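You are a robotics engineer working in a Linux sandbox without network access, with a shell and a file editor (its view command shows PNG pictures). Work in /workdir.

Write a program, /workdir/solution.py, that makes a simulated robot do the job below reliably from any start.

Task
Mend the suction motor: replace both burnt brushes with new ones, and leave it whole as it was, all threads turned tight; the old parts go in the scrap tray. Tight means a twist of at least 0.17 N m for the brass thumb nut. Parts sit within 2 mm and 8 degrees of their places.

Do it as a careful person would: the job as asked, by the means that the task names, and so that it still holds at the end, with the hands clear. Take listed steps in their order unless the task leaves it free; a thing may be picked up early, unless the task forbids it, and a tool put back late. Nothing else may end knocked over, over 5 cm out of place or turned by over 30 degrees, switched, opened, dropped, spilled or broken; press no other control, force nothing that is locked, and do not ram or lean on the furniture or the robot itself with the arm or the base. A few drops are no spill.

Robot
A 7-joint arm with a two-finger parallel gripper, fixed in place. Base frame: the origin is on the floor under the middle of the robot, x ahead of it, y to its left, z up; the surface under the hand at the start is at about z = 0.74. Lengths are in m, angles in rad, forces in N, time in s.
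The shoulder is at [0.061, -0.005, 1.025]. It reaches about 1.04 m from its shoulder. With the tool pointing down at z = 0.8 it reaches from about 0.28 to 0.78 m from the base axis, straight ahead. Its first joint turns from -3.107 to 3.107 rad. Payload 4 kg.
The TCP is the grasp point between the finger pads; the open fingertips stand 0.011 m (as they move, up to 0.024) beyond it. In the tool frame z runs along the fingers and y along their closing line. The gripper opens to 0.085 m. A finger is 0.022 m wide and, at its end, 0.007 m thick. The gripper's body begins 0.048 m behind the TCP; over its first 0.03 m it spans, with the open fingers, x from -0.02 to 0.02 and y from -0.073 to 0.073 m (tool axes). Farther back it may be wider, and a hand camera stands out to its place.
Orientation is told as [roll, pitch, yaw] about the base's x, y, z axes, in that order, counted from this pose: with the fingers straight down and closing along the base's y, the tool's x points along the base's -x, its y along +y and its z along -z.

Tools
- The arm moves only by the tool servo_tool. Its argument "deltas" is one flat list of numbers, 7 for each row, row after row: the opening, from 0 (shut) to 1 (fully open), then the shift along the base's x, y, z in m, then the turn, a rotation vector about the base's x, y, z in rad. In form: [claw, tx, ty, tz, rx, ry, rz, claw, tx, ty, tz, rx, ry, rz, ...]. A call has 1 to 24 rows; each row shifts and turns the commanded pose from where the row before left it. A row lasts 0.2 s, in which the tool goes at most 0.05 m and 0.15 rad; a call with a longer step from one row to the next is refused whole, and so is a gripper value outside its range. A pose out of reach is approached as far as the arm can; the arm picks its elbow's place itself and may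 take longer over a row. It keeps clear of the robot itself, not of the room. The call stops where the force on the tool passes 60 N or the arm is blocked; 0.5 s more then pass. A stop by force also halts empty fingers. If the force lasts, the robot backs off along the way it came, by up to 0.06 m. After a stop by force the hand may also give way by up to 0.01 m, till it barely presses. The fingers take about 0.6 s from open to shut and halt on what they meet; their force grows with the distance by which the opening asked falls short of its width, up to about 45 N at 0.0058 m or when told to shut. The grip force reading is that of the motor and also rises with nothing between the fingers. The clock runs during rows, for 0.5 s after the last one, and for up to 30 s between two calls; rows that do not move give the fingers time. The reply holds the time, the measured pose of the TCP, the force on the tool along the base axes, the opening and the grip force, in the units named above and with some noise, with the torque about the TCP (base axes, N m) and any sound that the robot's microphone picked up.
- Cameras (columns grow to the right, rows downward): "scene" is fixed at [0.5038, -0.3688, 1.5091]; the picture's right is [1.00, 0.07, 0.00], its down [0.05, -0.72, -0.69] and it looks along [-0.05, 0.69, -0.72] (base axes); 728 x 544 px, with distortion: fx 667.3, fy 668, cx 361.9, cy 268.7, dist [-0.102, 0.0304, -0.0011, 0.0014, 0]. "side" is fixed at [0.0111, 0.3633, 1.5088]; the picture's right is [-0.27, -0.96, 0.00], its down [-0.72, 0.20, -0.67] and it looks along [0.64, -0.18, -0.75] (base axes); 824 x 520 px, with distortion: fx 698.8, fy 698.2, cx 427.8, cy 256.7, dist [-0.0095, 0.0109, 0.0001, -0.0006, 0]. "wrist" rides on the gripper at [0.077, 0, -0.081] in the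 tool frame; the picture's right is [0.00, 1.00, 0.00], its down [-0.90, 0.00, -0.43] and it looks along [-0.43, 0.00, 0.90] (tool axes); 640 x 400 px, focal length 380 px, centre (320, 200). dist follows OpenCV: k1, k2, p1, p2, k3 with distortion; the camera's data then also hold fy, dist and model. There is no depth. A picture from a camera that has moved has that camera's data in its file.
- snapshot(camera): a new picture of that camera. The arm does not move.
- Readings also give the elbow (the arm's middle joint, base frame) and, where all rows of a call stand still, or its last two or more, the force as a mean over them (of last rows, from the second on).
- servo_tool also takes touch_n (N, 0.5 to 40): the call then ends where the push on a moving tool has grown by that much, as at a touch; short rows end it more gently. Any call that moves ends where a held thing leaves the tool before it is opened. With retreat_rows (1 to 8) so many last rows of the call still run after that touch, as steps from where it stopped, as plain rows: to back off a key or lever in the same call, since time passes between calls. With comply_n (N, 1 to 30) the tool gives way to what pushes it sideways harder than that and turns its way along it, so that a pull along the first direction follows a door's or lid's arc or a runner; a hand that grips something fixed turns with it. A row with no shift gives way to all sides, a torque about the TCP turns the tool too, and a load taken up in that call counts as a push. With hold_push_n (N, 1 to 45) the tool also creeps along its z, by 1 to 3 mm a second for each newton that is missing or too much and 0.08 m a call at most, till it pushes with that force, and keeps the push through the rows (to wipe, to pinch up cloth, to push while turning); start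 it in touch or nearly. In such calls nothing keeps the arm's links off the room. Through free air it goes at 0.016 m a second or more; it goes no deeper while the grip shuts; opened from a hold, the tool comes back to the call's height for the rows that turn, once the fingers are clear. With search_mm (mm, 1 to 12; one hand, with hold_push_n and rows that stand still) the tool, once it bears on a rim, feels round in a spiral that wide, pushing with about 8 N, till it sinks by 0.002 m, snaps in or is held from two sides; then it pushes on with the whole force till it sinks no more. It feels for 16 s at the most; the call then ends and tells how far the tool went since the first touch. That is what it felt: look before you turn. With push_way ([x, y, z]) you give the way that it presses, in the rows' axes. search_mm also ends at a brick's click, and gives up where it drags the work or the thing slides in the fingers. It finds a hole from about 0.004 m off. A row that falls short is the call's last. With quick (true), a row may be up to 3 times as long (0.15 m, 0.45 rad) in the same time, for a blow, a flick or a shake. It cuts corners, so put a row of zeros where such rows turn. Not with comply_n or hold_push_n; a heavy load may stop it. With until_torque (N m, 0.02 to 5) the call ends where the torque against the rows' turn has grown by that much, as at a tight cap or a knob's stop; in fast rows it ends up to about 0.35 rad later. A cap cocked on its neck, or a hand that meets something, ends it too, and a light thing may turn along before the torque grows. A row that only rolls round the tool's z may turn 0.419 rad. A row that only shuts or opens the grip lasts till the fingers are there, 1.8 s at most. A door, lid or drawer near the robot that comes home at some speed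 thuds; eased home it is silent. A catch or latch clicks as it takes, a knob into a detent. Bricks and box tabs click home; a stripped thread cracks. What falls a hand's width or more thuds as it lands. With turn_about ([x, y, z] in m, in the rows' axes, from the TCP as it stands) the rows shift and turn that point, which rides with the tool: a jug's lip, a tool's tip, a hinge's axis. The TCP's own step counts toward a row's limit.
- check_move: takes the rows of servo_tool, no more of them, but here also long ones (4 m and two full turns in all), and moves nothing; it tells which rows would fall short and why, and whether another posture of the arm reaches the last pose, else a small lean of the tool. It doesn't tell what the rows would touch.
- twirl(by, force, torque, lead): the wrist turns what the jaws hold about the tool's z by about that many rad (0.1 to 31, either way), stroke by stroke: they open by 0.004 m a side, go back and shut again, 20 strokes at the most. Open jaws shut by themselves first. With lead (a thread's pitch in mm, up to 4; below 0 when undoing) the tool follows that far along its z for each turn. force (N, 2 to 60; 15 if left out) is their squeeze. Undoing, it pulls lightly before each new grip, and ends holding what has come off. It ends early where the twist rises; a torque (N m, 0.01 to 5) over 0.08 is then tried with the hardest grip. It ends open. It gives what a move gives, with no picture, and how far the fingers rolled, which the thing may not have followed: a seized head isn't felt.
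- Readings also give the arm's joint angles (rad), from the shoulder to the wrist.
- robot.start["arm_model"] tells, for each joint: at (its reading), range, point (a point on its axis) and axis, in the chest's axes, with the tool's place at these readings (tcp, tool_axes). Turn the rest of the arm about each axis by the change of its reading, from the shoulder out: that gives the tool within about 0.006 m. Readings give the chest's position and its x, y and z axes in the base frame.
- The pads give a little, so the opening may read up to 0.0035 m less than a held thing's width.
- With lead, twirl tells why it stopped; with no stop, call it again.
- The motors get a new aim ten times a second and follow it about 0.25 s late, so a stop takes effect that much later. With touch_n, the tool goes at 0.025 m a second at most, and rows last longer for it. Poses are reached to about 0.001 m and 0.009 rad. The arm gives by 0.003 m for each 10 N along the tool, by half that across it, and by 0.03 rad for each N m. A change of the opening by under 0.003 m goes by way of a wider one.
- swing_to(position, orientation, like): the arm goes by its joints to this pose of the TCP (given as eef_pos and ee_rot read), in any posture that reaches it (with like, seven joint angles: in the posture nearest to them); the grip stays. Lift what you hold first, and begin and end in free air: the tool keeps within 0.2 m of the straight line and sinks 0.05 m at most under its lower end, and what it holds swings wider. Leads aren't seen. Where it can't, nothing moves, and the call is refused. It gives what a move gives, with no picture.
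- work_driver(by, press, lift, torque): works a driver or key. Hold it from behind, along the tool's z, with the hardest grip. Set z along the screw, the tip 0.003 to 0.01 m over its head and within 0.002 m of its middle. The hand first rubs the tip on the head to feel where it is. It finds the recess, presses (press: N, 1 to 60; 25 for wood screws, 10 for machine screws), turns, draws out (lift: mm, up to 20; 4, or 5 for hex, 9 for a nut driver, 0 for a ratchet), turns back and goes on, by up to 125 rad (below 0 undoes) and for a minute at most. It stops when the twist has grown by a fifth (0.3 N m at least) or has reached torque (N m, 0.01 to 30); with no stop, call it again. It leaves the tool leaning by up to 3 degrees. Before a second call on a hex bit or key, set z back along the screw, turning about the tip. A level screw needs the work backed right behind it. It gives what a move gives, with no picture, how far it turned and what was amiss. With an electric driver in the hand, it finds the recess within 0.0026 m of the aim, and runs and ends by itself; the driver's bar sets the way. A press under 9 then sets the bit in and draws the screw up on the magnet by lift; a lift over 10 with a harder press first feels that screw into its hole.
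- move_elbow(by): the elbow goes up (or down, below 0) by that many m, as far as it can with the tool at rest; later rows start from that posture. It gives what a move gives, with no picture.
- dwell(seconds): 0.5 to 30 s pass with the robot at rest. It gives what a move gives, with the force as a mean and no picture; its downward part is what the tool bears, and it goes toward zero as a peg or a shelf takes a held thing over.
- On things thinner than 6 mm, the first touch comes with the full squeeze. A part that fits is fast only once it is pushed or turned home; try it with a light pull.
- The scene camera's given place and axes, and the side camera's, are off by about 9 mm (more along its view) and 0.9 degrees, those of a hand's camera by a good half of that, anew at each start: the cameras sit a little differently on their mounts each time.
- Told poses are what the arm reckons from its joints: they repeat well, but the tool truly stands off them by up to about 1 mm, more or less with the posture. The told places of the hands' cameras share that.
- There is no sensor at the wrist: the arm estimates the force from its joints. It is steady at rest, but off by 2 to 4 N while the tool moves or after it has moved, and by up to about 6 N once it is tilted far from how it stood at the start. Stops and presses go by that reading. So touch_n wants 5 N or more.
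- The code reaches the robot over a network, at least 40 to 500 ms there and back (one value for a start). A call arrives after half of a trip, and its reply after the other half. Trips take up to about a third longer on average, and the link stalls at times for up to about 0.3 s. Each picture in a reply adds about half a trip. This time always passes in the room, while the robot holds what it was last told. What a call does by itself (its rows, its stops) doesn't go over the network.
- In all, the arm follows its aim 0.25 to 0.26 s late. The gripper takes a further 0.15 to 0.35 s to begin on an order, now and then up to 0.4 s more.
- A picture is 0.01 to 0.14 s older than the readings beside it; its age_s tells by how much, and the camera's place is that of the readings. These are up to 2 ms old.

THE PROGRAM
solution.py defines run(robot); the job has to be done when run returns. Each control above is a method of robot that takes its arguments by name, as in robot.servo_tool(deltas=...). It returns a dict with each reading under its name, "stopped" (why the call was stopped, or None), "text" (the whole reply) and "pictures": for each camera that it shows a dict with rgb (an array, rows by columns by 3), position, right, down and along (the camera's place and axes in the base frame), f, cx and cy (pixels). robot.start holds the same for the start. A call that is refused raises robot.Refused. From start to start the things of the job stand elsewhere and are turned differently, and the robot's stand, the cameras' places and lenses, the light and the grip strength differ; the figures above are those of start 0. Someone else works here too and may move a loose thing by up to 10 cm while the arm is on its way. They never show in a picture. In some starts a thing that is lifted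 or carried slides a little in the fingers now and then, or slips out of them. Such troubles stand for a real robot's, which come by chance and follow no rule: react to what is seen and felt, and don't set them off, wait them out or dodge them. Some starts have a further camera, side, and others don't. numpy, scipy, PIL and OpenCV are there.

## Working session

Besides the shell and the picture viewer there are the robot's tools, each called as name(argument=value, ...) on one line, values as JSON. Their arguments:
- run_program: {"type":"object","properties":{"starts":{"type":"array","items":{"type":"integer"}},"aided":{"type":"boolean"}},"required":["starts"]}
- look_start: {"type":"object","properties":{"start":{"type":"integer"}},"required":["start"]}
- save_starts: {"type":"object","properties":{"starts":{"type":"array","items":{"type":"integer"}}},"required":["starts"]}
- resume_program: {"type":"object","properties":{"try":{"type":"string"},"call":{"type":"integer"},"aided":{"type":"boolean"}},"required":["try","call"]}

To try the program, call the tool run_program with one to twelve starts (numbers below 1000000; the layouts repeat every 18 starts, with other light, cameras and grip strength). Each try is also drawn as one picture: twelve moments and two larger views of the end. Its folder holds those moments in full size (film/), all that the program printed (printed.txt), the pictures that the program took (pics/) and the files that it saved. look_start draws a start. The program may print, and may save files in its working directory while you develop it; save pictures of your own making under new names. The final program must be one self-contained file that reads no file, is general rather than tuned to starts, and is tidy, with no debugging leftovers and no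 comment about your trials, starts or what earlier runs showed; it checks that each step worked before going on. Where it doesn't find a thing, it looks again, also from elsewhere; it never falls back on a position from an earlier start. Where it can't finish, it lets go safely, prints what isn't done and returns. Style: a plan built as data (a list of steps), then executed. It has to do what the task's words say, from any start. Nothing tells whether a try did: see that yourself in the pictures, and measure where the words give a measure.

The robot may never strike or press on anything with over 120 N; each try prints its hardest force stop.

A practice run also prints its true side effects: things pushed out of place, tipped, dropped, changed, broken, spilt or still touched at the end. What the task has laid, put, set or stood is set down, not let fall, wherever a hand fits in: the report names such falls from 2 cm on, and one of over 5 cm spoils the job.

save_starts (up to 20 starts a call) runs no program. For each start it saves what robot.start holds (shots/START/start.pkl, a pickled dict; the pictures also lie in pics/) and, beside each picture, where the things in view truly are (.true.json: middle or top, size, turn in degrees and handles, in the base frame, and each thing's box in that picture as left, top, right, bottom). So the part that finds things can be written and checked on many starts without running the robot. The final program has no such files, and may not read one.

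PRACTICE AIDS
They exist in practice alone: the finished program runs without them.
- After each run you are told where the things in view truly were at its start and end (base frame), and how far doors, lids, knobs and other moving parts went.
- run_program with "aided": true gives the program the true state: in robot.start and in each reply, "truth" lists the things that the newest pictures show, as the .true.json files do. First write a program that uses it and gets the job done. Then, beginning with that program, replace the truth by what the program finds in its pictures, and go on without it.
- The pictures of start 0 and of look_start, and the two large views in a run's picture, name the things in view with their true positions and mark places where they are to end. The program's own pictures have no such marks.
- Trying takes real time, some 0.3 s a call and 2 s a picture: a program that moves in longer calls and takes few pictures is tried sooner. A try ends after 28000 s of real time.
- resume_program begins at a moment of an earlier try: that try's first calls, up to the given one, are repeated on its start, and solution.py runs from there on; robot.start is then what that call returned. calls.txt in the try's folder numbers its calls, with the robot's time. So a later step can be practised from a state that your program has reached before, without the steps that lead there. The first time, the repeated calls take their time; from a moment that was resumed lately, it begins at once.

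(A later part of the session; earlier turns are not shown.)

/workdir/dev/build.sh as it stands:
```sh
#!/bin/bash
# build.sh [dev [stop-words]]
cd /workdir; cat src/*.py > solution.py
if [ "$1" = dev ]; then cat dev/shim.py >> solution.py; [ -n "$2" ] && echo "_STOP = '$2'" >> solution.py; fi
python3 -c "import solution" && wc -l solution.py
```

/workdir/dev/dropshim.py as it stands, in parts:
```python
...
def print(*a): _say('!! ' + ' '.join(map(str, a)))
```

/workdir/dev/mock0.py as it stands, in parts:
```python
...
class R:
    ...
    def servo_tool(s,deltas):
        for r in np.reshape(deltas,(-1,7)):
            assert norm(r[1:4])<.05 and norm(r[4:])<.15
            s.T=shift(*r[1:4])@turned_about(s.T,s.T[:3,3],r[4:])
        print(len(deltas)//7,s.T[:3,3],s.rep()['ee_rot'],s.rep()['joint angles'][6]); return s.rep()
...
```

```bash
cd /workdir; ls runs/023_start44; grep -rl "turned" runs/023_start44 --include=*.txt --include=*.json | head
```

```text
calls.txt
film
film.png
log.pkl
pics
printed.txt
solution.py
trace.txt
```

```bash
cd /workdir; sed -n 295,325p runs/023_start44/calls.txt | cut -c1-260; cat src/d_arm.py
```

```text
295 579.5 s servo_tool
296 584.0 s servo_tool
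297 585.2 s servo_tool
298 589.7 s servo_tool
299 590.8 s servo_tool
300 595.3 s servo_tool
301 597.3 s servo_tool
302 600.8 s servo_tool
303 617.9 s twirl
304 619.2 s servo_tool
305 620.9 s servo_tool
306 622.0 s servo_tool
307 627.5 s servo_tool
308 629.5 s servo_tool
309 632.1 s servo_tool
310 643.8 s twirl
311 645.4 s servo_tool
312 647.1 s servo_tool
313 648.1 s servo_tool
314 648.2 s snapshot
315 650.5 s servo_tool
316 652.6 s servo_tool
317 654.2 s servo_tool
318 654.3 s snapshot
319 656.5 s servo_tool
320 657.9 s servo_tool
321 659.3 s servo_tool
322 661.8 s servo_tool
323 661.9 s snapshot
324 664.7 s servo_tool
325 667.2 s servo_tool
# ------------------------------------------------------------------------------------ arm

FULL_OPENING, SPARE_OPENING = 0.085, 0.009
ROW_SHIFT, ROW_CARRY, ROW_TURN, ROW_ROLL, MOST_ROWS = 0.045, 0.02, 0.14, 0.41, 24
NEAREST_WRIST = 0.26


class Arm:
    """Moves the tool between absolute poses and keeps the latest readings."""

    def __init__(self, robot):
        self.robot = robot
        self.read(robot.start)
        model = robot.start["arm_model"]
        joints = np.array(model["point"])
        self.shoulder = robot.start["chest position"] + np.array([*joints[0, :2], joints[1, 2]])
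        self.upper_arm, self.forearm = norm(joints[3] - joints[1]), norm(joints[5] - joints[3])
        self.most_bend = model["range"][5][1] - 0.07
        self.hand_length = norm(joints[5] - model["tcp"])
        self.opening, self.gripping = min(self.width, FULL_OPENING), False
        self.aim, self.aim_weight = self.pose.copy(), 1
        self.awkward = []  # poses at which there has been trouble

    def read(self, reply):
        self.reply = reply
        attitude = Rotation.from_euler("xyz", reply["ee_rot"]).as_rotvec()
        self.pose = shift(*reply["eef_pos"]) @ turn(*attitude) @ FINGERS_DOWN
        self.width = reply["grip_width"]
        return reply

    def bearing(self, point):
        return np.arctan2(point[1] - self.shoulder[1], point[0] - self.shoulder[0])

    def wrist_angle(self, pose):
        """About what the last joint reads at this pose with the elbow up."""
        return wrap(yaw_of(pose @ FINGERS_DOWN) - self.bearing(pose[:3, 3]) - np.pi)

    @property
    def wound(self):
        """The present wrist angle, which can be over half a turn."""
        joint = self.reply["joint angles"][6]
        return joint + wrap(self.wrist_angle(self.aim) - joint)

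    @property
    def twisted(self):
        """Whether the shoulder or the wrist has swung over to its other side, which narrows the reach."""
        joints = self.reply["joint angles"]
        return any(joints[bend] < -0.1 and abs(joints[twist]) > 1.2 for bend, twist in ((1, 2), (5, 4)))

    def troubles_near(self, pose):
        return sum(norm((pose - other)[:2, 3]) < 0.04 and norm(rotvec_of(pose @ inv(other))) < 0.18
                   for other in self.awkward)

    def high_place(self, bearing, distance):
        return self.shoulder + [distance * np.cos(bearing), distance * np.sin(bearing), 0.1]

    def pointing_down(self, point, wrist_angle):
        return level(point, self.bearing(point) + np.pi + wrist_angle) @ FINGERS_DOWN

    def strain(self, pose):
        """About how far the hand has to lean toward the robot (below 0: away) to reach the pose."""
        wrist = pose[:3, 3] - self.hand_length * pose[:3, 2] - self.shoulder
        out = norm(wrist[:2])
        if out < NEAREST_WRIST:
            return (out - NEAREST_WRIST) / self.hand_length
        reach = min(norm(wrist), self.upper_arm + self.forearm - 0.005)
        slope = np.arctan2(wrist[2], out) - np.arccos(
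            (self.forearm ** 2 + reach ** 2 - self.upper_arm ** 2) / (2 * self.forearm * reach))
        bend = np.arccos(np.r_[np.cos(slope) * wrist[:2] / out, np.sin(slope)] @ pose[:3, 2])
        return max((norm(wrist) - reach) / self.hand_length, 0.4 * (bend - self.most_bend), 0)

    def within_reach(self, pose):
        """The pose, leaning about the fingertips as far as it takes to reach it."""
        tips = carry_points(pose, [0, 0, TIP_DEPTH])
        bearing = self.bearing(tips)
        axis = np.array([np.sin(bearing), -np.cos(bearing), 0.0])
        for _ in range(12):
            strain = self.strain(pose)
            if abs(strain) < 0.0003:
                break
            pose = turned_about(pose, tips, axis * strain)
        return pose

    def unfold(self, pose):
        """Swings to the pose with the elbow up."""
        pose = self.within_reach(pose)
        like = [self.bearing(pose[:3, 3]), 0.5, 0.0, 1.3, 0.0, 1.3, self.wrist_angle(pose)]
        attitude = Rotation.from_matrix((pose @ FINGERS_DOWN)[:3, :3]).as_euler("xyz")
        self.read(self.robot.swing_to(position=pose[:3, 3].tolist(), orientation=attitude.tolist(),
                                      like=[float(q) for q in like]))
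        self.forget_aim()

    def forget_aim(self):
        self.aim, self.aim_weight = self.pose.copy(), 1

    def way_to(self, goal, step):
        """Poses on a straight line to the goal, turning the way that the last joint allows."""
        here, there = self.aim @ FINGERS_DOWN, self.within_reach(goal) @ FINGERS_DOWN
        yaw = (self.wrist_angle(goal) - self.wound
               + wrap(self.bearing(there[:3, 3]) - self.bearing(here[:3, 3])))
        short = wrap(yaw_of(there) - yaw_of(here))
        yaw = short if abs(short) < 0.2 else yaw + wrap(short - yaw)
        lean = lean_of(there) - lean_of(here)
        way = there[:3, 3] - here[:3, 3]
        count = int(max(norm(way) / step, np.hypot(yaw, 1.2 * norm(lean)) / ROW_TURN)) + 1
        while True:
            poses = [self.within_reach(shift(*here[:3, 3] + s * way) @ turn(*lean_of(here) + s * lean)
                                       @ turn(z=yaw_of(here) + s * yaw) @ FINGERS_DOWN)
                     for s in np.arange(1, count + 1) / count]
            if all(norm(rotvec_of(b @ inv(a))) < ROW_TURN + 0.005
                   and norm(b[:3, 3] - a[:3, 3]) < ROW_SHIFT + 0.004
                   for a, b in zip([self.aim] + poses, poses)):
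                return poses
            count += 1

    def follow(self, poses, **options):
        """Runs through the poses, a row each. Returns why it stopped early, or None."""
        for first in range(0, len(poses), MOST_ROWS):
            rows = []
            for pose in poses[first:first + MOST_ROWS]:
                step = np.round(pose[:3, 3] - self.aim[:3, 3], 4)
                twist = np.round(rotvec_of(pose @ inv(self.aim)), 3)
                self.aim = shift(*step) @ turned_about(self.aim, self.aim[:3, 3], twist)
                rows += [self.opening / FULL_OPENING, *step, *twist]
            reply = self.read(self.robot.servo_tool(deltas=[float(x) for x in rows], **options))
            stopped = reply["stopped"] or ("out of reach" if "out of reach" in reply["text"] else None)
            if stopped:
                self.forget_aim()
            if self.gripping and self.width < self.opening + 0.004:
                raise Dropped("the part slipped out of the fingers")
            if stopped:
                return stopped
        return None

    def move(self, goal, step=ROW_SHIFT):
        """Goes through free air, and learns from where it ends what the motors aim at."""
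        for settled in (False, True, False):
            way = self.way_to(goal, min(step, ROW_CARRY) if self.gripping else step)
            stopped = self.follow(way + way[-1:])
            if stopped and "left the tool" not in stopped:
                raise Trouble(f"the arm was stopped on its way: {stopped}")
            miss = inv(self.aim) @ self.pose
            if not stopped and is_small(miss, 0.002, 0.02):
                self.aim_weight = min(self.aim_weight + 1, 5)
                self.aim = nudged(self.aim, np.r_[miss[:3, 3], rotvec_of(miss)] / self.aim_weight)
                return
            if settled:
                self.forget_aim()

    def feel(self, goal, newtons, step=0.002):
        """Goes slowly toward the goal. Tells whether it got there with nothing resisting."""
        stopped = self.follow(self.way_to(goal, step), touch_n=newtons)
        return not stopped and norm(self.aim[:3, 3] - self.pose[:3, 3]) < 0.003

    def press_down(self, height, newtons):
        """Goes straight down till it presses with this force, which is expected by this height."""
        self.feel(shift(z=height - 0.009 - self.aim[2, 3]) @ self.aim, newtons)

    def feel_round(self):
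        """Presses lightly and feels round in a spiral till the held part sinks in."""
        self.follow([self.aim] * 2, hold_push_n=7, search_mm=3)
        self.forget_aim()

    def roll(self, angle, advance=0.0, step=ROW_ROLL):
        """Turns about the tool's axis, clockwise from above, and advances along it."""
        count = int(abs(angle) / step) + 1
        stopped = self.follow([self.aim @ shift(z=advance * s) @ turn(z=angle * s)
                               for s in np.arange(1, count + 1) / count])
        if stopped:
            raise Trouble(f"the wrist was stopped: {stopped}")

    def open(self, opening):
        self.gripping = False
        if abs(opening - self.opening) > 1e-4:
            self.opening = min(opening, FULL_OPENING)
            self.follow([self.aim])

    def shut(self, width, squeeze=FULL_OPENING):
        """Shuts the fingers on something that should have this width."""
        self.open(max(width - squeeze, 0))
        if abs(self.width - width) > 0.003:
            self.open(width + SPARE_OPENING)
            raise Trouble("the fingers did not shut on the part")
        self.gripping = True

    def twirl(self, **options):
        self.read(self.robot.twirl(**options))
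        self.opening, self.gripping = self.width, False
        self.forget_aim()
        return self.reply["stopped"] or ""
```

```bash
cd /workdir; cat src/*.py > solution.py; cat >> solution.py <<'E'
def run(robot):
    robot.dwell(seconds=0.5)
E
```

```text
(no output)
```

resume_program(try="023_start44", call=311)

```text
start 44: the program ran to its end; ended at 646 s after 1 calls; force stops 0; side effects: none; picture: runs/027_start44/film.png
truly, at the start (base frame, m): blue carbon brush middle [0.356, 0.383, 0.748], turned 115.0 degrees; blue carbon brush middle [0.342, 0.164, 0.748], turned 57.0 degrees; end bracket middle [0.465, 0.309, 0.86], turned -45.0 degrees; brass thumb nut middle [0.497, 0.342, 0.869], turned -45.0 degrees; brass thumb nut middle [0.432, 0.277, 0.869], turned -45.0 degrees; white cooling fan middle [0.465, 0.309, 0.883], turned -45.0 degrees; burnt brush middle [0.488, 0.286, 0.842], turned -45.0 degrees; burnt brush middle [0.441, 0.332, 0.842], turned 135.0 degrees; scrap top [0.634, 0.217, 0.744], turned -45.0 degrees; valet caddy middle [0.178, 0.588, 0.756], turned -45.0 degrees
truly, at the end (base frame, m): blue carbon brush middle [0.443, 0.331, 0.842], turned 134.0 degrees; blue carbon brush middle [0.486, 0.287, 0.842], turned -46.0 degrees; end bracket middle [0.464, 0.31, 0.86], turned -46.0 degrees; brass thumb nut middle [0.423, 0.471, 0.754], turned -7.0 degrees; brass thumb nut middle [0.431, 0.277, 0.869], turned -72.0 degrees; white cooling fan middle [0.332, 0.237, 0.752], turned -45.0 degrees; burnt brush middle [0.648, 0.206, 0.752], turned 46.0 degrees; burnt brush middle [0.624, 0.231, 0.752], turned -134.0 degrees; scrap top [0.634, 0.217, 0.744], turned -45.0 degrees; suction motor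 middle [0.471, 0.316, 0.818], turned -46.0 degrees; scrap tray middle [0.634, 0.217, 0.754], turned -45.0 degrees; motor leaflet middle [0.607, 0.491, 0.873], turned -46.0 degrees; valet caddy middle [0.178, 0.588, 0.756], turned -45.0 degrees
```

```bash
cd /workdir; dev/build.sh; tail -22 solution.py; grep -n "def run" solution.py; grep -nE "open\(['\"]|pickle|truth|imwrite|\.save\(|print\(|^import|^from|sleep" solution.py; grep -niE "#.*(start [0-9]|trial|earlier run|debug|todo)" solution.py; md5sum solution.py; cp solution.py dev/final_028.py
```

```text
1771 solution.py
            return True
        except (Trouble, mechanic.robot.Refused, ValueError, cv2.error) as error:
            trouble = error
            print(f"Trouble with '{step.words}': {trouble}")
    return False


def run(robot):
    mechanic, undone = Mechanic(robot), []
    for index, step in enumerate(PLAN):
        if carry_out(mechanic, step):
            undone = [earlier for earlier in undone if earlier.part != step.part]
            continue
        carry_out(mechanic, LET_GO)
        undone.append(step)
        if step.needed:
            undone += PLAN[index + 1:-1]
            break
    if undone:
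        print("Not done:", "; ".join(step.words for step in undone))
    else:
        print("Done: both brushes are replaced and the motor is whole again.")
1757:def run(robot):
9:from dataclasses import dataclass
10:from functools import cached_property
11:from itertools import chain, compress, islice, product
12:from typing import Callable
14:import cv2
15:import numpy as np
16:from scipy.optimize import least_squares
17:from scipy.spatial.transform import Rotation
1753:            print(f"Trouble with '{step.words}': {trouble}")
1769:        print("Not done:", "; ".join(step.words for step in undone))
1771:        print("Done: both brushes are replaced and the motor is whole again.")
8cbc7d01c01cab498ccf1855a9c3f907  solution.py
```

run_program(starts=[75,76,77,78,79,80,81,82,83,84,85,86])

```text
start 75: the program ran to its end; ended at 952 s after 439 calls; force stops 0; side effects: none; picture: runs/028_start75/film.png
truly, at the start (base frame, m): blue carbon brush middle [0.623, 0.441, 0.748], turned 158.0 degrees; blue carbon brush middle [0.426, 0.579, 0.748], turned 80.0 degrees; end bracket middle [0.535, 0.38, 0.86], turned -45.0 degrees; brass thumb nut middle [0.568, 0.412, 0.869], turned -45.0 degrees; brass thumb nut middle [0.503, 0.347, 0.869], turned -45.0 degrees; white cooling fan middle [0.535, 0.38, 0.883], turned -45.0 degrees; burnt brush middle [0.558, 0.357, 0.842], turned -45.0 degrees; burnt brush middle [0.512, 0.403, 0.842], turned 135.0 degrees; scrap top [0.705, 0.288, 0.744], turned -45.0 degrees; suction motor middle [0.542, 0.386, 0.818], turned -45.0 degrees
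truly, at the end (base frame, m): blue carbon brush middle [0.556, 0.358, 0.842], turned -46.0 degrees; blue carbon brush middle [0.513, 0.402, 0.842], turned 134.0 degrees; end bracket middle [0.535, 0.379, 0.86], turned -46.0 degrees; brass thumb nut middle [0.568, 0.412, 0.869], turned -94.0 degrees; brass thumb nut middle [0.502, 0.348, 0.869], turned -71.0 degrees; white cooling fan middle [0.535, 0.38, 0.883], turned -46.0 degrees; burnt brush middle [0.717, 0.276, 0.752], turned 42.0 degrees; burnt brush middle [0.694, 0.301, 0.752], turned -136.0 degrees; scrap top [0.705, 0.288, 0.744], turned -45.0 degrees; scrap tray middle [0.705, 0.288, 0.754], turned -45.0 degrees; suction motor middle [0.542, 0.387, 0.818], turned -46.0 degrees; motor leaflet middle [0.696, 0.557, 0.873], turned -45.0 degrees
Trouble with 'undo the second thumb nut': the part slipped out of the fingers
Done: both brushes are replaced and the motor is whole again.

start 76: the program ran to its end; ended at 930 s after 396 calls; force stops 0; side effects: none; picture: runs/028_start76/film.png
truly, at the start (base frame, m): blue carbon brush middle [0.093, 0.549, 0.748], turned 12.0 degrees; blue carbon brush middle [0.118, 0.378, 0.748], turned -66.0 degrees; end bracket middle [0.21, 0.497, 0.86], turned 0.0 degrees; brass thumb nut middle [0.21, 0.543, 0.869], turned 0.0 degrees; brass thumb nut middle [0.21, 0.451, 0.869], turned 0.0 degrees; white cooling fan middle [0.21, 0.497, 0.883], turned 0.0 degrees; burnt brush middle [0.243, 0.497, 0.842], turned 0.0 degrees; burnt brush middle [0.178, 0.497, 0.842], turned 180.0 degrees; scrap top [0.395, 0.552, 0.744], turned 0.0 degrees
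truly, at the end (base frame, m): blue carbon brush middle [0.179, 0.497, 0.842], turned 179.0 degrees; blue carbon brush middle [0.241, 0.496, 0.842], turned -1.0 degrees; end bracket middle [0.21, 0.497, 0.86], turned -1.0 degrees; brass thumb nut middle [0.21, 0.543, 0.869], turned -102.0 degrees; brass thumb nut middle [0.209, 0.451, 0.869], turned 79.0 degrees; white cooling fan middle [0.21, 0.497, 0.883], turned -1.0 degrees; burnt brush middle [0.379, 0.552, 0.752], turned 90.0 degrees; burnt brush middle [0.412, 0.554, 0.752], turned -90.0 degrees; scrap top [0.395, 0.552, 0.744], turned 0.0 degrees; scrap tray middle [0.395, 0.552, 0.754], turned 0.0 degrees; suction motor middle [0.21, 0.506, 0.818], turned -1.0 degrees; motor leaflet middle [0.234, 0.729, 0.873], turned -2.0 degrees
Done: both brushes are replaced and the motor is whole again.

start 77: the program ran to its end; ended at 911 s after 399 calls; force stops 0; side effects: none; picture: runs/028_start77/film.png
truly, at the start (base frame, m): blue carbon brush middle [0.399, 0.329, 0.748], turned 176.0 degrees; blue carbon brush middle [0.444, 0.56, 0.748], turned -68.0 degrees; end bracket middle [0.535, 0.38, 0.86], turned -45.0 degrees; brass thumb nut middle [0.568, 0.412, 0.869], turned -45.0 degrees; brass thumb nut middle [0.503, 0.347, 0.869], turned -45.0 degrees; white cooling fan middle [0.535, 0.38, 0.883], turned -45.0 degrees; burnt brush middle [0.558, 0.357, 0.842], turned -45.0 degrees; burnt brush middle [0.512, 0.403, 0.842], turned 135.0 degrees; scrap top [0.705, 0.288, 0.744], turned -45.0 degrees
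truly, at the end (base frame, m): blue carbon brush middle [0.557, 0.357, 0.842], turned -46.0 degrees; blue carbon brush middle [0.514, 0.402, 0.842], turned 134.0 degrees; end bracket middle [0.535, 0.379, 0.86], turned -46.0 degrees; brass thumb nut middle [0.568, 0.412, 0.869], turned -99.0 degrees; brass thumb nut middle [0.502, 0.348, 0.869], turned -70.0 degrees; white cooling fan middle [0.535, 0.38, 0.883], turned -46.0 degrees; burnt brush middle [0.719, 0.277, 0.752], turned 45.0 degrees; burnt brush middle [0.693, 0.301, 0.752], turned -136.0 degrees; scrap top [0.705, 0.288, 0.744], turned -45.0 degrees; scrap tray middle [0.705, 0.288, 0.754], turned -45.0 degrees; suction motor middle [0.542, 0.387, 0.818], turned -46.0 degrees; motor leaflet middle [0.713, 0.523, 0.873], turned -47.0 degrees
Done: both brushes are replaced and the motor is whole again.

start 78: the program ran to its end; ended at 937 s after 395 calls; force stops 0; side effects: none; picture: runs/028_start78/film.png
truly, at the start (base frame, m): blue carbon brush middle [0.402, 0.2, 0.748], turned -103.0 degrees; blue carbon brush middle [0.442, 0.284, 0.748], turned -105.0 degrees; end bracket middle [0.571, 0.274, 0.86], turned -45.0 degrees; brass thumb nut middle [0.603, 0.306, 0.869], turned -45.0 degrees; brass thumb nut middle [0.538, 0.241, 0.869], turned -45.0 degrees; white cooling fan middle [0.571, 0.274, 0.883], turned -45.0 degrees; burnt brush middle [0.594, 0.251, 0.842], turned -45.0 degrees; burnt brush middle [0.548, 0.297, 0.842], turned 135.0 degrees; scrap top [0.74, 0.182, 0.744], turned -45.0 degrees; suction motor middle [0.577, 0.28, 0.818], turned -45.0 degrees
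truly, at the end (base frame, m): blue carbon brush middle [0.592, 0.251, 0.842], turned -46.0 degrees; blue carbon brush middle [0.549, 0.296, 0.842], turned 134.0 degrees; end bracket middle [0.571, 0.274, 0.86], turned -46.0 degrees; brass thumb nut middle [0.603, 0.306, 0.869], turned -85.0 degrees; brass thumb nut middle [0.537, 0.242, 0.869], turned -85.0 degrees; white cooling fan middle [0.57, 0.274, 0.883], turned -46.0 degrees; burnt brush middle [0.753, 0.171, 0.752], turned 46.0 degrees; burnt brush middle [0.729, 0.196, 0.752], turned -134.0 degrees; scrap top [0.74, 0.182, 0.744], turned -45.0 degrees; scrap tray middle [0.74, 0.182, 0.754], turned -45.0 degrees; suction motor middle [0.577, 0.28, 0.818], turned -46.0 degrees; motor leaflet middle [0.72, 0.45, 0.873], turned -44.0 degrees
Done: both brushes are replaced and the motor is whole again.

start 79: the program ran to its end; ended at 900 s after 398 calls; force stops 0; side effects: none; picture: runs/028_start79/film.png
truly, at the start (base frame, m): blue carbon brush middle [0.562, 0.138, 0.748], turned -17.0 degrees; blue carbon brush middle [0.392, 0.362, 0.748], turned -14.0 degrees; end bracket middle [0.606, 0.309, 0.86], turned -45.0 degrees; brass thumb nut middle [0.638, 0.342, 0.869], turned -45.0 degrees; brass thumb nut middle [0.573, 0.277, 0.869], turned -45.0 degrees; white cooling fan middle [0.606, 0.309, 0.883], turned -45.0 degrees; burnt brush middle [0.629, 0.286, 0.842], turned -45.0 degrees; burnt brush middle [0.583, 0.332, 0.842], turned 135.0 degrees; scrap top [0.776, 0.217, 0.744], turned -45.0 degrees; suction motor middle [0.613, 0.316, 0.818], turned -45.0 degrees
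truly, at the end (base frame, m): blue carbon brush middle [0.627, 0.287, 0.842], turned -45.0 degrees; blue carbon brush middle [0.584, 0.332, 0.842], turned 134.0 degrees; end bracket middle [0.605, 0.309, 0.86], turned -45.0 degrees; brass thumb nut middle [0.638, 0.341, 0.869], turned -88.0 degrees; brass thumb nut middle [0.573, 0.277, 0.869], turned -85.0 degrees; white cooling fan middle [0.605, 0.309, 0.883], turned -46.0 degrees; burnt brush middle [0.79, 0.207, 0.752], turned 45.0 degrees; burnt brush middle [0.766, 0.231, 0.752], turned -135.0 degrees; scrap top [0.776, 0.217, 0.744], turned -45.0 degrees; scrap tray middle [0.776, 0.217, 0.754], turned -45.0 degrees; suction motor middle [0.612, 0.316, 0.818], turned -46.0 degrees; motor leaflet middle [0.778, 0.465, 0.873], turned -43.0 degrees
Done: both brushes are replaced and the motor is whole again.

start 80: the program ran to its end; ended at 918 s after 401 calls; force stops 0; side effects: none; picture: runs/028_start80/film.png
truly, at the start (base frame, m): blue carbon brush middle [0.356, 0.383, 0.748], turned 115.0 degrees; blue carbon brush middle [0.342, 0.164, 0.748], turned 57.0 degrees; end bracket middle [0.465, 0.309, 0.86], turned -45.0 degrees; brass thumb nut middle [0.497, 0.342, 0.869], turned -45.0 degrees; brass thumb nut middle [0.432, 0.277, 0.869], turned -45.0 degrees; white cooling fan middle [0.465, 0.309, 0.883], turned -45.0 degrees; burnt brush middle [0.488, 0.286, 0.842], turned -45.0 degrees; burnt brush middle [0.441, 0.332, 0.842], turned 135.0 degrees; scrap top [0.634, 0.217, 0.744], turned -45.0 degrees; suction motor middle [0.471, 0.316, 0.818], turned -45.0 degrees; scrap tray middle [0.634, 0.217, 0.754], turned -45.0 degrees; motor leaflet middle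 [0.607, 0.491, 0.873], turned -46.0 degrees
truly, at the end (base frame, m): blue carbon brush middle [0.443, 0.331, 0.842], turned 134.0 degrees; blue carbon brush middle [0.487, 0.287, 0.842], turned -45.0 degrees; end bracket middle [0.465, 0.31, 0.86], turned -45.0 degrees; brass thumb nut middle [0.497, 0.342, 0.869], turned -69.0 degrees; brass thumb nut middle [0.432, 0.277, 0.869], turned -70.0 degrees; white cooling fan middle [0.465, 0.309, 0.883], turned -46.0 degrees; burnt brush middle [0.648, 0.206, 0.752], turned 46.0 degrees; burnt brush middle [0.623, 0.231, 0.752], turned -134.0 degrees; scrap top [0.634, 0.217, 0.744], turned -45.0 degrees; scrap tray middle [0.634, 0.217, 0.754], turned -45.0 degrees; suction motor middle [0.471, 0.316, 0.818], turned -46.0 degrees; motor leaflet middle [0.607, 0.491, 0.873], turned -46.0 degrees
Done: both brushes are replaced and the motor is whole again.

start 81: the program ran to its end; ended at 1038 s after 505 calls; force stops 0; side effects: none; picture: runs/028_start81/film.png
truly, at the start (base frame, m): blue carbon brush middle [0.436, 0.327, 0.748], turned 17.0 degrees; blue carbon brush middle [0.58, 0.149, 0.748], turned 27.0 degrees; end bracket middle [0.535, 0.238, 0.86], turned -45.0 degrees; brass thumb nut middle [0.568, 0.271, 0.869], turned -45.0 degrees; brass thumb nut middle [0.503, 0.206, 0.869], turned -45.0 degrees; white cooling fan middle [0.535, 0.238, 0.883], turned -45.0 degrees; burnt brush middle [0.558, 0.215, 0.842], turned -45.0 degrees; burnt brush middle [0.512, 0.261, 0.842], turned 135.0 degrees; scrap top [0.705, 0.147, 0.744], turned -45.0 degrees; suction motor middle [0.542, 0.245, 0.818], turned -45.0 degrees; motor leaflet middle [0.726, 0.38, 0.873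], turned -48.0 degrees; scrap tray middle [0.705, 0.147, 0.754], turned -45.0 degrees
truly, at the end (base frame, m): blue carbon brush middle [0.513, 0.26, 0.842], turned 135.0 degrees; blue carbon brush middle [0.556, 0.216, 0.842], turned -45.0 degrees; end bracket middle [0.535, 0.238, 0.86], turned -44.0 degrees; brass thumb nut middle [0.567, 0.271, 0.869], turned -25.0 degrees; brass thumb nut middle [0.502, 0.206, 0.869], turned -115.0 degrees; white cooling fan middle [0.535, 0.238, 0.883], turned -68.0 degrees; burnt brush middle [0.692, 0.159, 0.752], turned 45.0 degrees; burnt brush middle [0.717, 0.134, 0.752], turned -136.0 degrees; scrap top [0.705, 0.147, 0.744], turned -45.0 degrees; scrap tray middle [0.705, 0.147, 0.754], turned -45.0 degrees; suction motor middle [0.541, 0.245, 0.818], turned -45.0 degrees; motor leaflet middle [0.726, 0.38, 0.873], turned -48.0 degrees
Trouble with 'pull the fan off': the part slipped out of the fingers
Trouble with 'fit the second new brush, its carbon toward the shaft': the part slipped out of the fingers
Done: both brushes are replaced and the motor is whole again.

start 82: the program ran to its end; ended at 1065 s after 398 calls; force stops 0; side effects: none; picture: runs/028_start82/film.png
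truly, at the start (base frame, m): blue carbon brush middle [0.428, 0.398, 0.748], turned -100.0 degrees; blue carbon brush middle [0.566, 0.395, 0.748], turned -44.0 degrees; end bracket middle [0.606, 0.238, 0.86], turned -45.0 degrees; brass thumb nut middle [0.638, 0.271, 0.869], turned -45.0 degrees; brass thumb nut middle [0.573, 0.206, 0.869], turned -45.0 degrees; white cooling fan middle [0.606, 0.238, 0.883], turned -45.0 degrees; burnt brush middle [0.629, 0.215, 0.842], turned -45.0 degrees; burnt brush middle [0.583, 0.261, 0.842], turned 135.0 degrees; scrap top [0.776, 0.147, 0.744], turned -45.0 degrees; valet caddy middle [0.32, 0.518, 0.756], turned -45.0 degrees
truly, at the end (base frame, m): blue carbon brush middle [0.585, 0.261, 0.842], turned 135.0 degrees; blue carbon brush middle [0.628, 0.217, 0.842], turned -46.0 degrees; end bracket middle [0.606, 0.239, 0.86], turned -45.0 degrees; brass thumb nut middle [0.639, 0.271, 0.869], turned -123.0 degrees; brass thumb nut middle [0.573, 0.207, 0.869], turned -57.0 degrees; white cooling fan middle [0.606, 0.239, 0.883], turned -45.0 degrees; burnt brush middle [0.787, 0.134, 0.752], turned 45.0 degrees; burnt brush middle [0.766, 0.16, 0.752], turned -135.0 degrees; scrap top [0.776, 0.147, 0.744], turned -45.0 degrees; scrap tray middle [0.776, 0.147, 0.754], turned -45.0 degrees; suction motor middle [0.613, 0.246, 0.818], turned -45.0 degrees; motor leaflet middle [0.776, 0.389, 0.873], turned -44.0 degrees
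Done: both brushes are replaced and the motor is whole again.

start 83: the program ran to its end; ended at 958 s after 395 calls; force stops 0; side effects: none; picture: runs/028_start83/film.png
truly, at the start (base frame, m): blue carbon brush middle [0.563, 0.117, 0.748], turned 68.0 degrees; blue carbon brush middle [0.376, -0.137, 0.748], turned 81.0 degrees; end bracket middle [0.497, -0.11, 0.86], turned -90.0 degrees; brass thumb nut middle [0.543, -0.11, 0.869], turned -90.0 degrees; brass thumb nut middle [0.451, -0.11, 0.869], turned -90.0 degrees; white cooling fan middle [0.497, -0.11, 0.883], turned -90.0 degrees; burnt brush middle [0.497, -0.143, 0.842], turned -90.0 degrees; burnt brush middle [0.497, -0.078, 0.842], turned 90.0 degrees; scrap top [0.552, -0.295, 0.744], turned -90.0 degrees; suction motor middle [0.506, -0.11, 0.818], turned -90.0 degrees; valet caddy middle [0.492, 0.29, 0.756], turned -90.0 degrees; motor leaflet middle [0.724, -0.082, 0.873], turned -92.0 degrees
truly, at the end (base frame, m): blue carbon brush middle [0.497, -0.08, 0.842], turned 90.0 degrees; blue carbon brush middle [0.497, -0.142, 0.842], turned -90.0 degrees; end bracket middle [0.497, -0.111, 0.86], turned -90.0 degrees; brass thumb nut middle [0.543, -0.111, 0.869], turned -133.0 degrees; brass thumb nut middle [0.451, -0.111, 0.869], turned -99.0 degrees; white cooling fan middle [0.497, -0.111, 0.883], turned -90.0 degrees; burnt brush middle [0.554, -0.312, 0.752], turned 1.0 degrees; burnt brush middle [0.554, -0.278, 0.752], turned 180.0 degrees; scrap top [0.552, -0.295, 0.744], turned -90.0 degrees; scrap tray middle [0.552, -0.295, 0.754], turned -90.0 degrees; suction motor middle [0.506, -0.111, 0.818], turned -90.0 degrees; motor leaflet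 middle [0.724, -0.082, 0.873], turned -92.0 degrees
Done: both brushes are replaced and the motor is whole again.

start 84: the program ran to its end; ended at 934 s after 410 calls; force stops 0; side effects: none; picture: runs/028_start84/film.png
truly, at the start (base frame, m): blue carbon brush middle [0.473, 0.387, 0.748], turned -114.0 degrees; blue carbon brush middle [0.305, 0.307, 0.748], turned 172.0 degrees; end bracket middle [0.571, 0.274, 0.86], turned -45.0 degrees; brass thumb nut middle [0.603, 0.306, 0.869], turned -45.0 degrees; brass thumb nut middle [0.538, 0.241, 0.869], turned -45.0 degrees; white cooling fan middle [0.571, 0.274, 0.883], turned -45.0 degrees; burnt brush middle [0.594, 0.251, 0.842], turned -45.0 degrees; burnt brush middle [0.548, 0.297, 0.842], turned 135.0 degrees; scrap top [0.74, 0.182, 0.744], turned -45.0 degrees
truly, at the end (base frame, m): blue carbon brush middle [0.592, 0.252, 0.842], turned -46.0 degrees; blue carbon brush middle [0.549, 0.297, 0.842], turned 134.0 degrees; end bracket middle [0.571, 0.274, 0.86], turned -46.0 degrees; brass thumb nut middle [0.604, 0.306, 0.869], turned -92.0 degrees; brass thumb nut middle [0.538, 0.242, 0.869], turned -57.0 degrees; white cooling fan middle [0.571, 0.274, 0.883], turned -46.0 degrees; burnt brush middle [0.752, 0.171, 0.752], turned 44.0 degrees; burnt brush middle [0.731, 0.195, 0.752], turned -136.0 degrees; scrap top [0.74, 0.182, 0.744], turned -45.0 degrees; scrap tray middle [0.74, 0.182, 0.754], turned -45.0 degrees; suction motor middle [0.577, 0.281, 0.818], turned -46.0 degrees; motor leaflet middle [0.731, 0.472, 0.873], turned -45.0 degrees
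Done: both brushes are replaced and the motor is whole again.

start 85: the program ran to its end; ended at 964 s after 395 calls; force stops 0; side effects: none; picture: runs/028_start85/film.png
truly, at the start (base frame, m): blue carbon brush middle [0.311, 0.427, 0.748], turned 116.0 degrees; blue carbon brush middle [0.443, 0.18, 0.748], turned -82.0 degrees; end bracket middle [0.465, 0.309, 0.86], turned -45.0 degrees; brass thumb nut middle [0.497, 0.342, 0.869], turned -45.0 degrees; brass thumb nut middle [0.432, 0.277, 0.869], turned -45.0 degrees; white cooling fan middle [0.465, 0.309, 0.883], turned -45.0 degrees; burnt brush middle [0.488, 0.286, 0.842], turned -45.0 degrees; burnt brush middle [0.441, 0.332, 0.842], turned 135.0 degrees; scrap top [0.634, 0.217, 0.744], turned -45.0 degrees; suction motor middle [0.471, 0.316, 0.818], turned -45.0 degrees; scrap tray middle [0.634, 0.217, 0.754], turned -45.0 degrees
truly, at the end (base frame, m): blue carbon brush middle [0.443, 0.33, 0.842], turned 135.0 degrees; blue carbon brush middle [0.487, 0.286, 0.842], turned -45.0 degrees; end bracket middle [0.465, 0.308, 0.86], turned -45.0 degrees; brass thumb nut middle [0.497, 0.341, 0.869], turned -134.0 degrees; brass thumb nut middle [0.432, 0.276, 0.869], turned -72.0 degrees; white cooling fan middle [0.464, 0.309, 0.883], turned -45.0 degrees; burnt brush middle [0.646, 0.204, 0.752], turned 43.0 degrees; burnt brush middle [0.623, 0.231, 0.752], turned -136.0 degrees; scrap top [0.634, 0.217, 0.744], turned -45.0 degrees; scrap tray middle [0.634, 0.217, 0.754], turned -45.0 degrees; suction motor middle [0.471, 0.315, 0.818], turned -45.0 degrees; motor leaflet middle [0.634, 0.49, 0.873], turned -43.0 degrees
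Done: both brushes are replaced and the motor is whole again.

start 86: the program ran to its end; ended at 1014 s after 402 calls; force stops 0; side effects: none; picture: runs/028_start86/film.png
truly, at the start (base frame, m): blue carbon brush middle [0.57, 0.485, 0.748], turned 28.0 degrees; blue carbon brush middle [0.569, 0.417, 0.748], turned 153.0 degrees; end bracket middle [0.641, 0.344, 0.86], turned -45.0 degrees; brass thumb nut middle [0.674, 0.377, 0.869], turned -45.0 degrees; brass thumb nut middle [0.609, 0.312, 0.869], turned -45.0 degrees; white cooling fan middle [0.641, 0.344, 0.883], turned -45.0 degrees; burnt brush middle [0.664, 0.321, 0.842], turned -45.0 degrees; burnt brush middle [0.618, 0.368, 0.842], turned 135.0 degrees; scrap top [0.718, 0.241, 0.744], turned -134.0 degrees; valet caddy middle [0.355, 0.624, 0.756], turned -45.0 degrees; suction motor middle [0.648, 0.351, 0.818], turned -45.0 degrees
truly, at the end (base frame, m): blue carbon brush middle [0.663, 0.322, 0.842], turned -45.0 degrees; blue carbon brush middle [0.619, 0.366, 0.842], turned 135.0 degrees; end bracket middle [0.641, 0.344, 0.86], turned -45.0 degrees; brass thumb nut middle [0.673, 0.377, 0.869], turned -116.0 degrees; brass thumb nut middle [0.608, 0.312, 0.869], turned -53.0 degrees; white cooling fan middle [0.641, 0.344, 0.883], turned -45.0 degrees; burnt brush middle [0.708, 0.228, 0.752], turned -44.0 degrees; burnt brush middle [0.734, 0.25, 0.752], turned 135.0 degrees; scrap top [0.718, 0.241, 0.744], turned -134.0 degrees; suction motor middle [0.647, 0.351, 0.818], turned -45.0 degrees; scrap tray middle [0.718, 0.241, 0.754], turned -134.0 degrees; motor leaflet middle [0.814, 0.517, 0.873], turned -45.0 degrees
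Done: both brushes are replaced and the motor is whole again.
```

View /workdir/runs/028_start81/film.png

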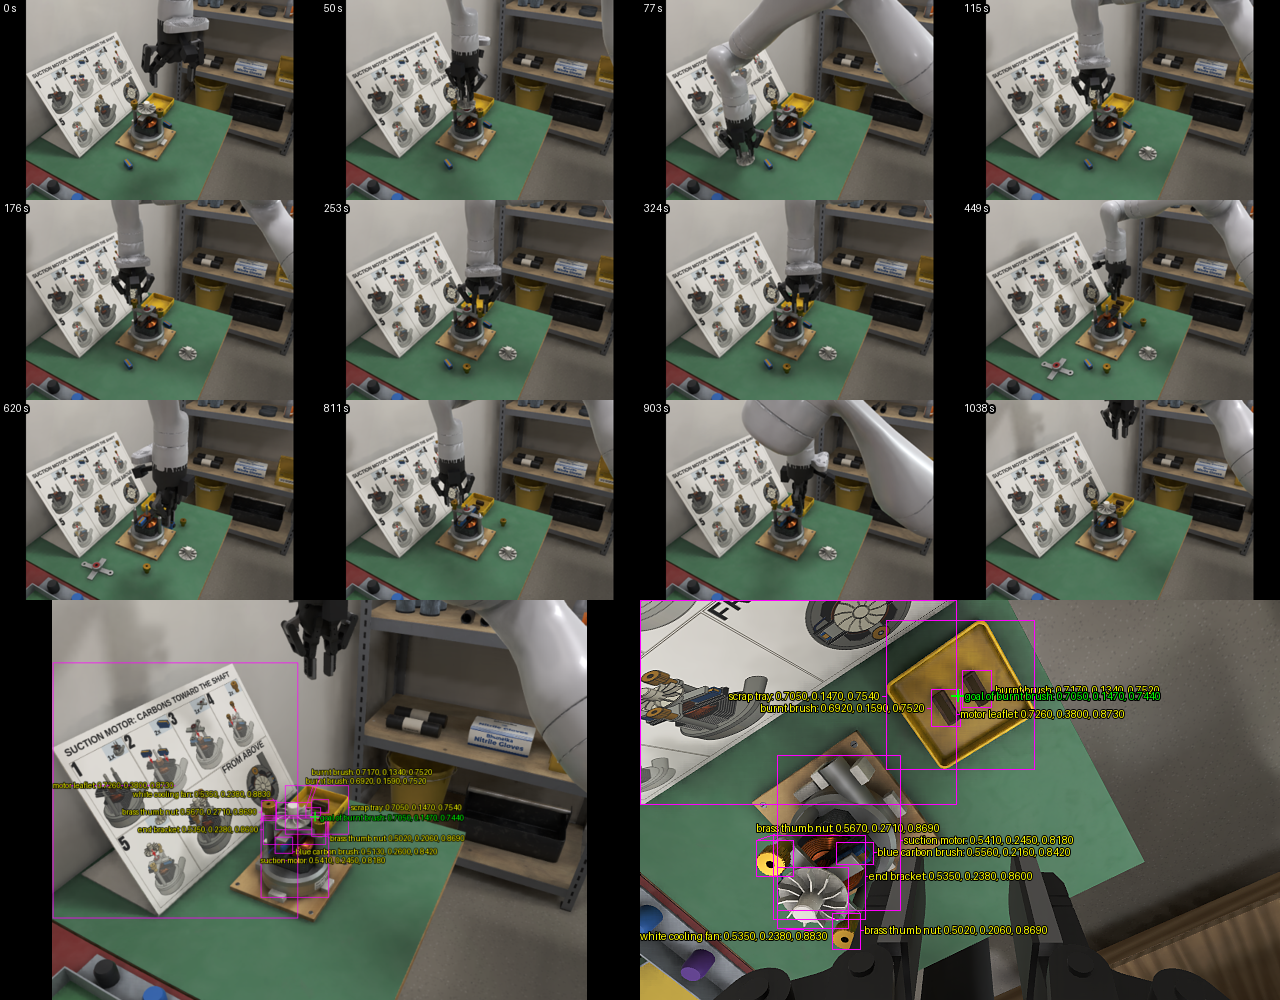

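View /workdir/runs/028_start75/film.png

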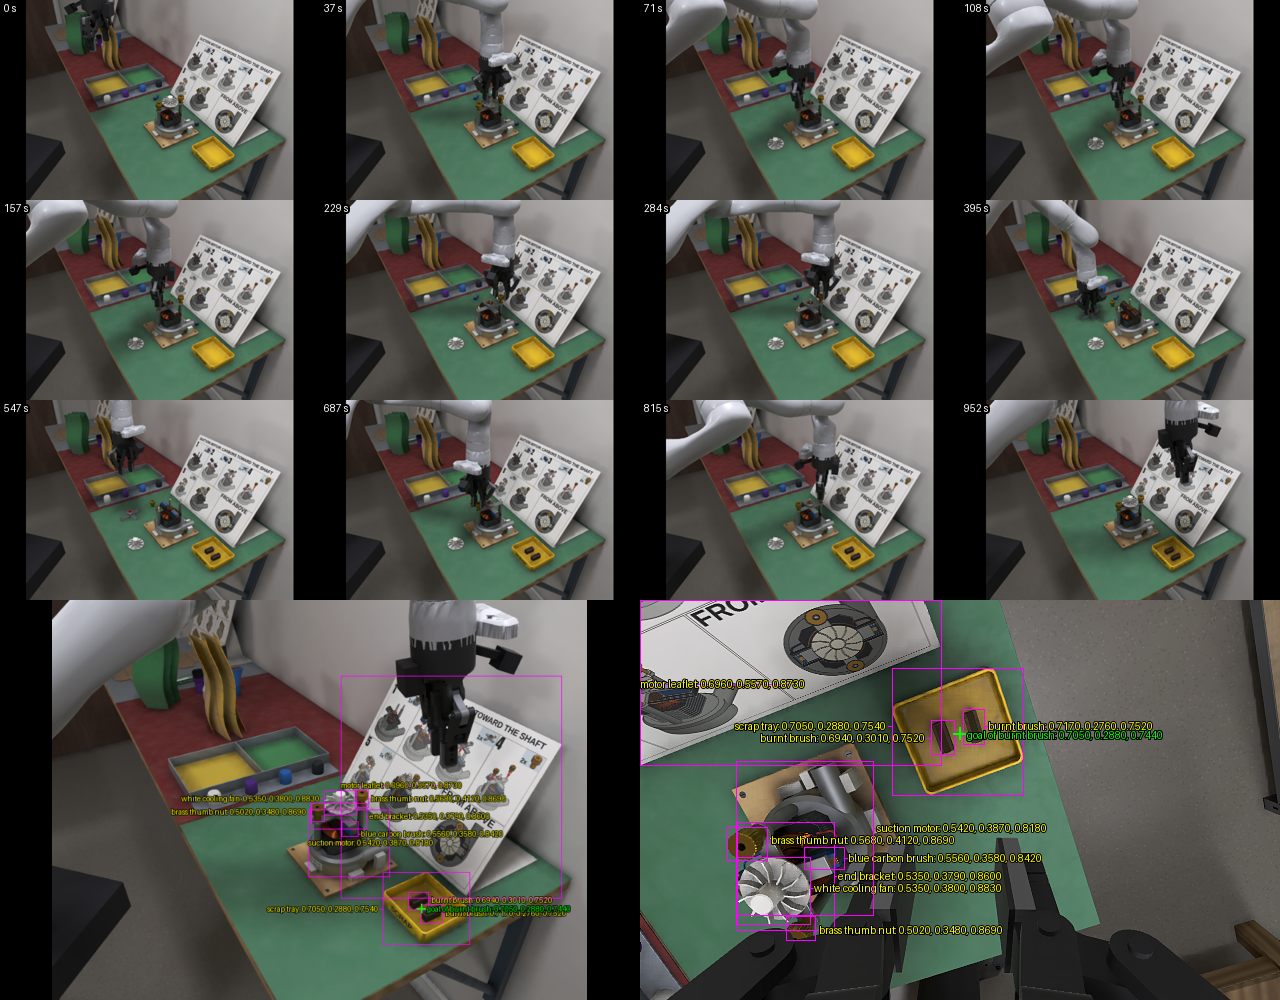

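```bash
cd /workdir; md5sum solution.py runs/028_start81/solution.py; head -12 solution.py; grep -nE "#" solution.py | cut -c1-150 | head -80; ls runs/028_start81/film
```

```text
8cbc7d01c01cab498ccf1855a9c3f907  solution.py
8cbc7d01c01cab498ccf1855a9c3f907  runs/028_start81/solution.py
"""Replace both brushes of the suction motor.

The job is the list PLAN at the end of this file. Parts are found by colour, measured by
fitting the edges of small solid models to the hand camera's pictures, and seated by touch.

The motor's frame has its origin on the bench under the shaft, x along the brushes and y along
the studs, toward the outlet pipe. A part's frame has its origin in the middle of its underside.
"""
from dataclasses import dataclass
from functools import cached_property
from itertools import chain, compress, islice, product
from typing import Callable
19:# ------------------------------------------------------------------------------- geometry
111:# --------------------------------------------------------------------------- solid models
189:    *(rod(3.5, (9.0, 9.3), "pale", at=at) for at in product((-65, 65), (-65, 75))),  # screws
190:    block((16, 70), (28, 77), (8, 46), "pale", traced=False),  # outlet pipe
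191:    block((-69, 69), (-14, 14), (8, 26), "pale", traced=False),  # cradle
195:    rod(55, (9, 48), "pale", traced=False),  # blower housing
198:          (48.5, 79)),  # stator
199:    rod(28, (79, 86), traced=False),  # windings
200:    block((-52.4, 52.4), (-14, 14), (90, 94)),  # brush holders
203:    rod(12, (94, 109.3)),  # commutator
204:    rod(4, (109.3, 145.7), "pale"),  # shaft
205:    *(rod(6.2, (48, 111), "pale", at=(0, y)) for y in (-46, 46)),  # pillars
206:    *(rod(2.85, (111, 130), "pale", at=(0, y)) for y in (-46, 46)),  # studs
246:    holds: list          # (closing line, width, middle) for each way to grip it, the usual one first
247:    tip_height: float    # of the fingertips over its underside, when it is held upright
248:    travel: float        # from its seat up to where it is clear of what guides it
249:    spins: int           # in how many turns about its axis it fits its seat
250:    rests: list          # the ways in which it can lie on the bench, upright first
251:    steady: float        # how far it can be tilted from a rest and still fall back to it
252:    thread: float = 0.0  # how far it is screwed down
336:# ------------------------------------------------------------------------------- pictures
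448:# Patterns for the big things: (weight, colour, points in the thing's frame).
503:# --------------------------------------------------------------------------- edge fitting
504:# A body is a pair (list of prisms, pose).
505:# A view is (picture, camera pose, bodies to fit, other bodies that may hide them).
623:    prior = ([0.003] * 3 + [0.01] * 3                         # the mount
624:             + [0.003, 0.003, 0.0001, 0.02]                   # the motor
625:             + ([0.0003] * 3 + [0.001] * 3) * len(pictures))  # the tool's pose at each picture
645:# -------------------------------------------------------------------------- finding parts
671:        if kind.colour == "pale":  # as the floor may be
838:# ------------------------------------------------------------------------------------ arm
859:        self.awkward = []  # poses at which there has been trouble
1029:# ---------------------------------------------------------------------------------- bench
1037:    seat: np.ndarray         # in the motor's frame
1038:    place: str = "motor"     # or "bench", "hand"
1039:    pose: np.ndarray = None  # if known: in the base frame, or in the tool's while it is in the hand
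1040:    last: np.ndarray = None  # the pose that it had when it was lost
1136:# --------------------------------------------------------------------------------- grasps
1297:# -------------------------------------------------------------------------------- looking
1450:        if part.kind.colour == "pale":  # it would not stand out if it had fallen back onto the motor
1473:# ------------------------------------------------------------------------------- handling
1707:# ----------------------------------------------------------------------------------- plan
1714:    needed: bool = True  # whether the later steps depend on it
00_0s.png
01_50s.png
02_77s.png
03_115s.png
04_176s.png
05_253s.png
06_324s.png
07_449s.png
08_620s.png
09_811s.png
10_903s.png
11_1038s.png
```

```bash
cd /workdir; tail -12 runs/028_start81/calls.txt; grep -n -B1 -A8 "^FAN" solution.py | cut -c1-140; grep -n "spins" solution.py; sed -n '/^def seating_pose/,/^def [a-z_]*(/p' solution.py
```

```text
494 1024.6 s snapshot
495 1026.0 s servo_tool
496 1029.3 s servo_tool
497 1030.5 s servo_tool
498 1031.4 s servo_tool
499 1031.5 s snapshot
500 1032.8 s servo_tool
501 1035.2 s servo_tool
502 1035.3 s snapshot
503 1036.5 s servo_tool
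504 1036.5 s snapshot
505 1038.2 s servo_tool
307-ALONG, ACROSS = np.eye(3)[:2]
308:FAN = Kind([rod(29.2, (0, 1.8), "pale"), rod(27, (1.8, 7), "pale", traced=False),
309-            rod(9, (1.8, 24.7), "pale")],
310-           holds=all_round(0.018, 0.019) + all_round(0.0584, 0.001),
311-           tip_height=0.0135, travel=0.017, spins=ROUND,
312-           rests=[turn(), turn(y=2.43), turn(y=np.pi)], steady=0.9)
313-NUT = Kind([rod(6.6, (0.1, 15.5), "brass"), rod(11.35, (15.5, 26.7), "brass"),
314-            rod(3.05, (26.7, 27), "dark"), rod(3.05, (0, 0.1), "dark")],
315-           holds=all_round(0.0226, 0.021) + [(UP, 0.027, 0.0135 * UP)],
316-           tip_height=0.015, travel=0.016, spins=ROUND,
249:    spins: int           # in how many turns about its axis it fits its seat
285:        return [pose @ turn(z=2 * np.pi * k / self.spins) for k in range(self.spins)]
290:        step = 2 * np.pi / self.spins
291:        return pose @ turn(z=angle if self.spins == ROUND else step * round(angle / step))
311:           tip_height=0.0135, travel=0.017, spins=ROUND,
316:           tip_height=0.015, travel=0.016, spins=ROUND,
322:               holds=all_round(0.0268, 0.012), tip_height=0.0075, travel=0.037, spins=2,
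330:                 tip_height=0.0082, travel=0.010, spins=1,
334:                 tip_height=0.0082, travel=0.010, spins=2, rests=[turn()], steady=0.3)
775:        looks_round = kind.spins == ROUND and abs(rest[2, 2]) > 0.99
1467:        prior = [0.001, 0.001, 0, 0, 0, 0.02 * (part.kind.spins != ROUND)]
def seating_pose(arm, motor, part, held):
    """The tool's pose at which the part, held like this, is in its seat."""
    seat = motor @ part.seat
    tools = [pose @ inv(held) for pose in part.kind.spun(seat)]
    in_line = [tool for tool in tools if abs(tool[:3, 1] @ motor[:3, 1]) > 0.96] or tools
    tool = arm.within_reach(min(in_line, key=lambda tool: abs(arm.wrist_angle(tool))))
    return shift(*(seat - tool @ held)[:3, 3]) @ tool


def fit_to_seat(arm, motor, part, held):
```

```bash
cd /workdir; cat src/*.py > solution.py; cat >> solution.py <<'E'
def run(robot):
    def show(w, r): print(w, 'z %.4f' % r['eef_pos'][2], 'Fz %.1f' % r['wrist_force'][2], 'width %.4f' % r['grip_width'], r.get('stopped'), [l for l in r['text'].splitlines() if 'heard' in l or 'sound' in l])
    show('after the press', robot.start)
    for k in range(16):
        show('pull %d' % k, robot.servo_tool(deltas=[0, 0, 0, 0.0006, 0, 0, 0] + [0] * 21))
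E
```

```text
(no output)
```

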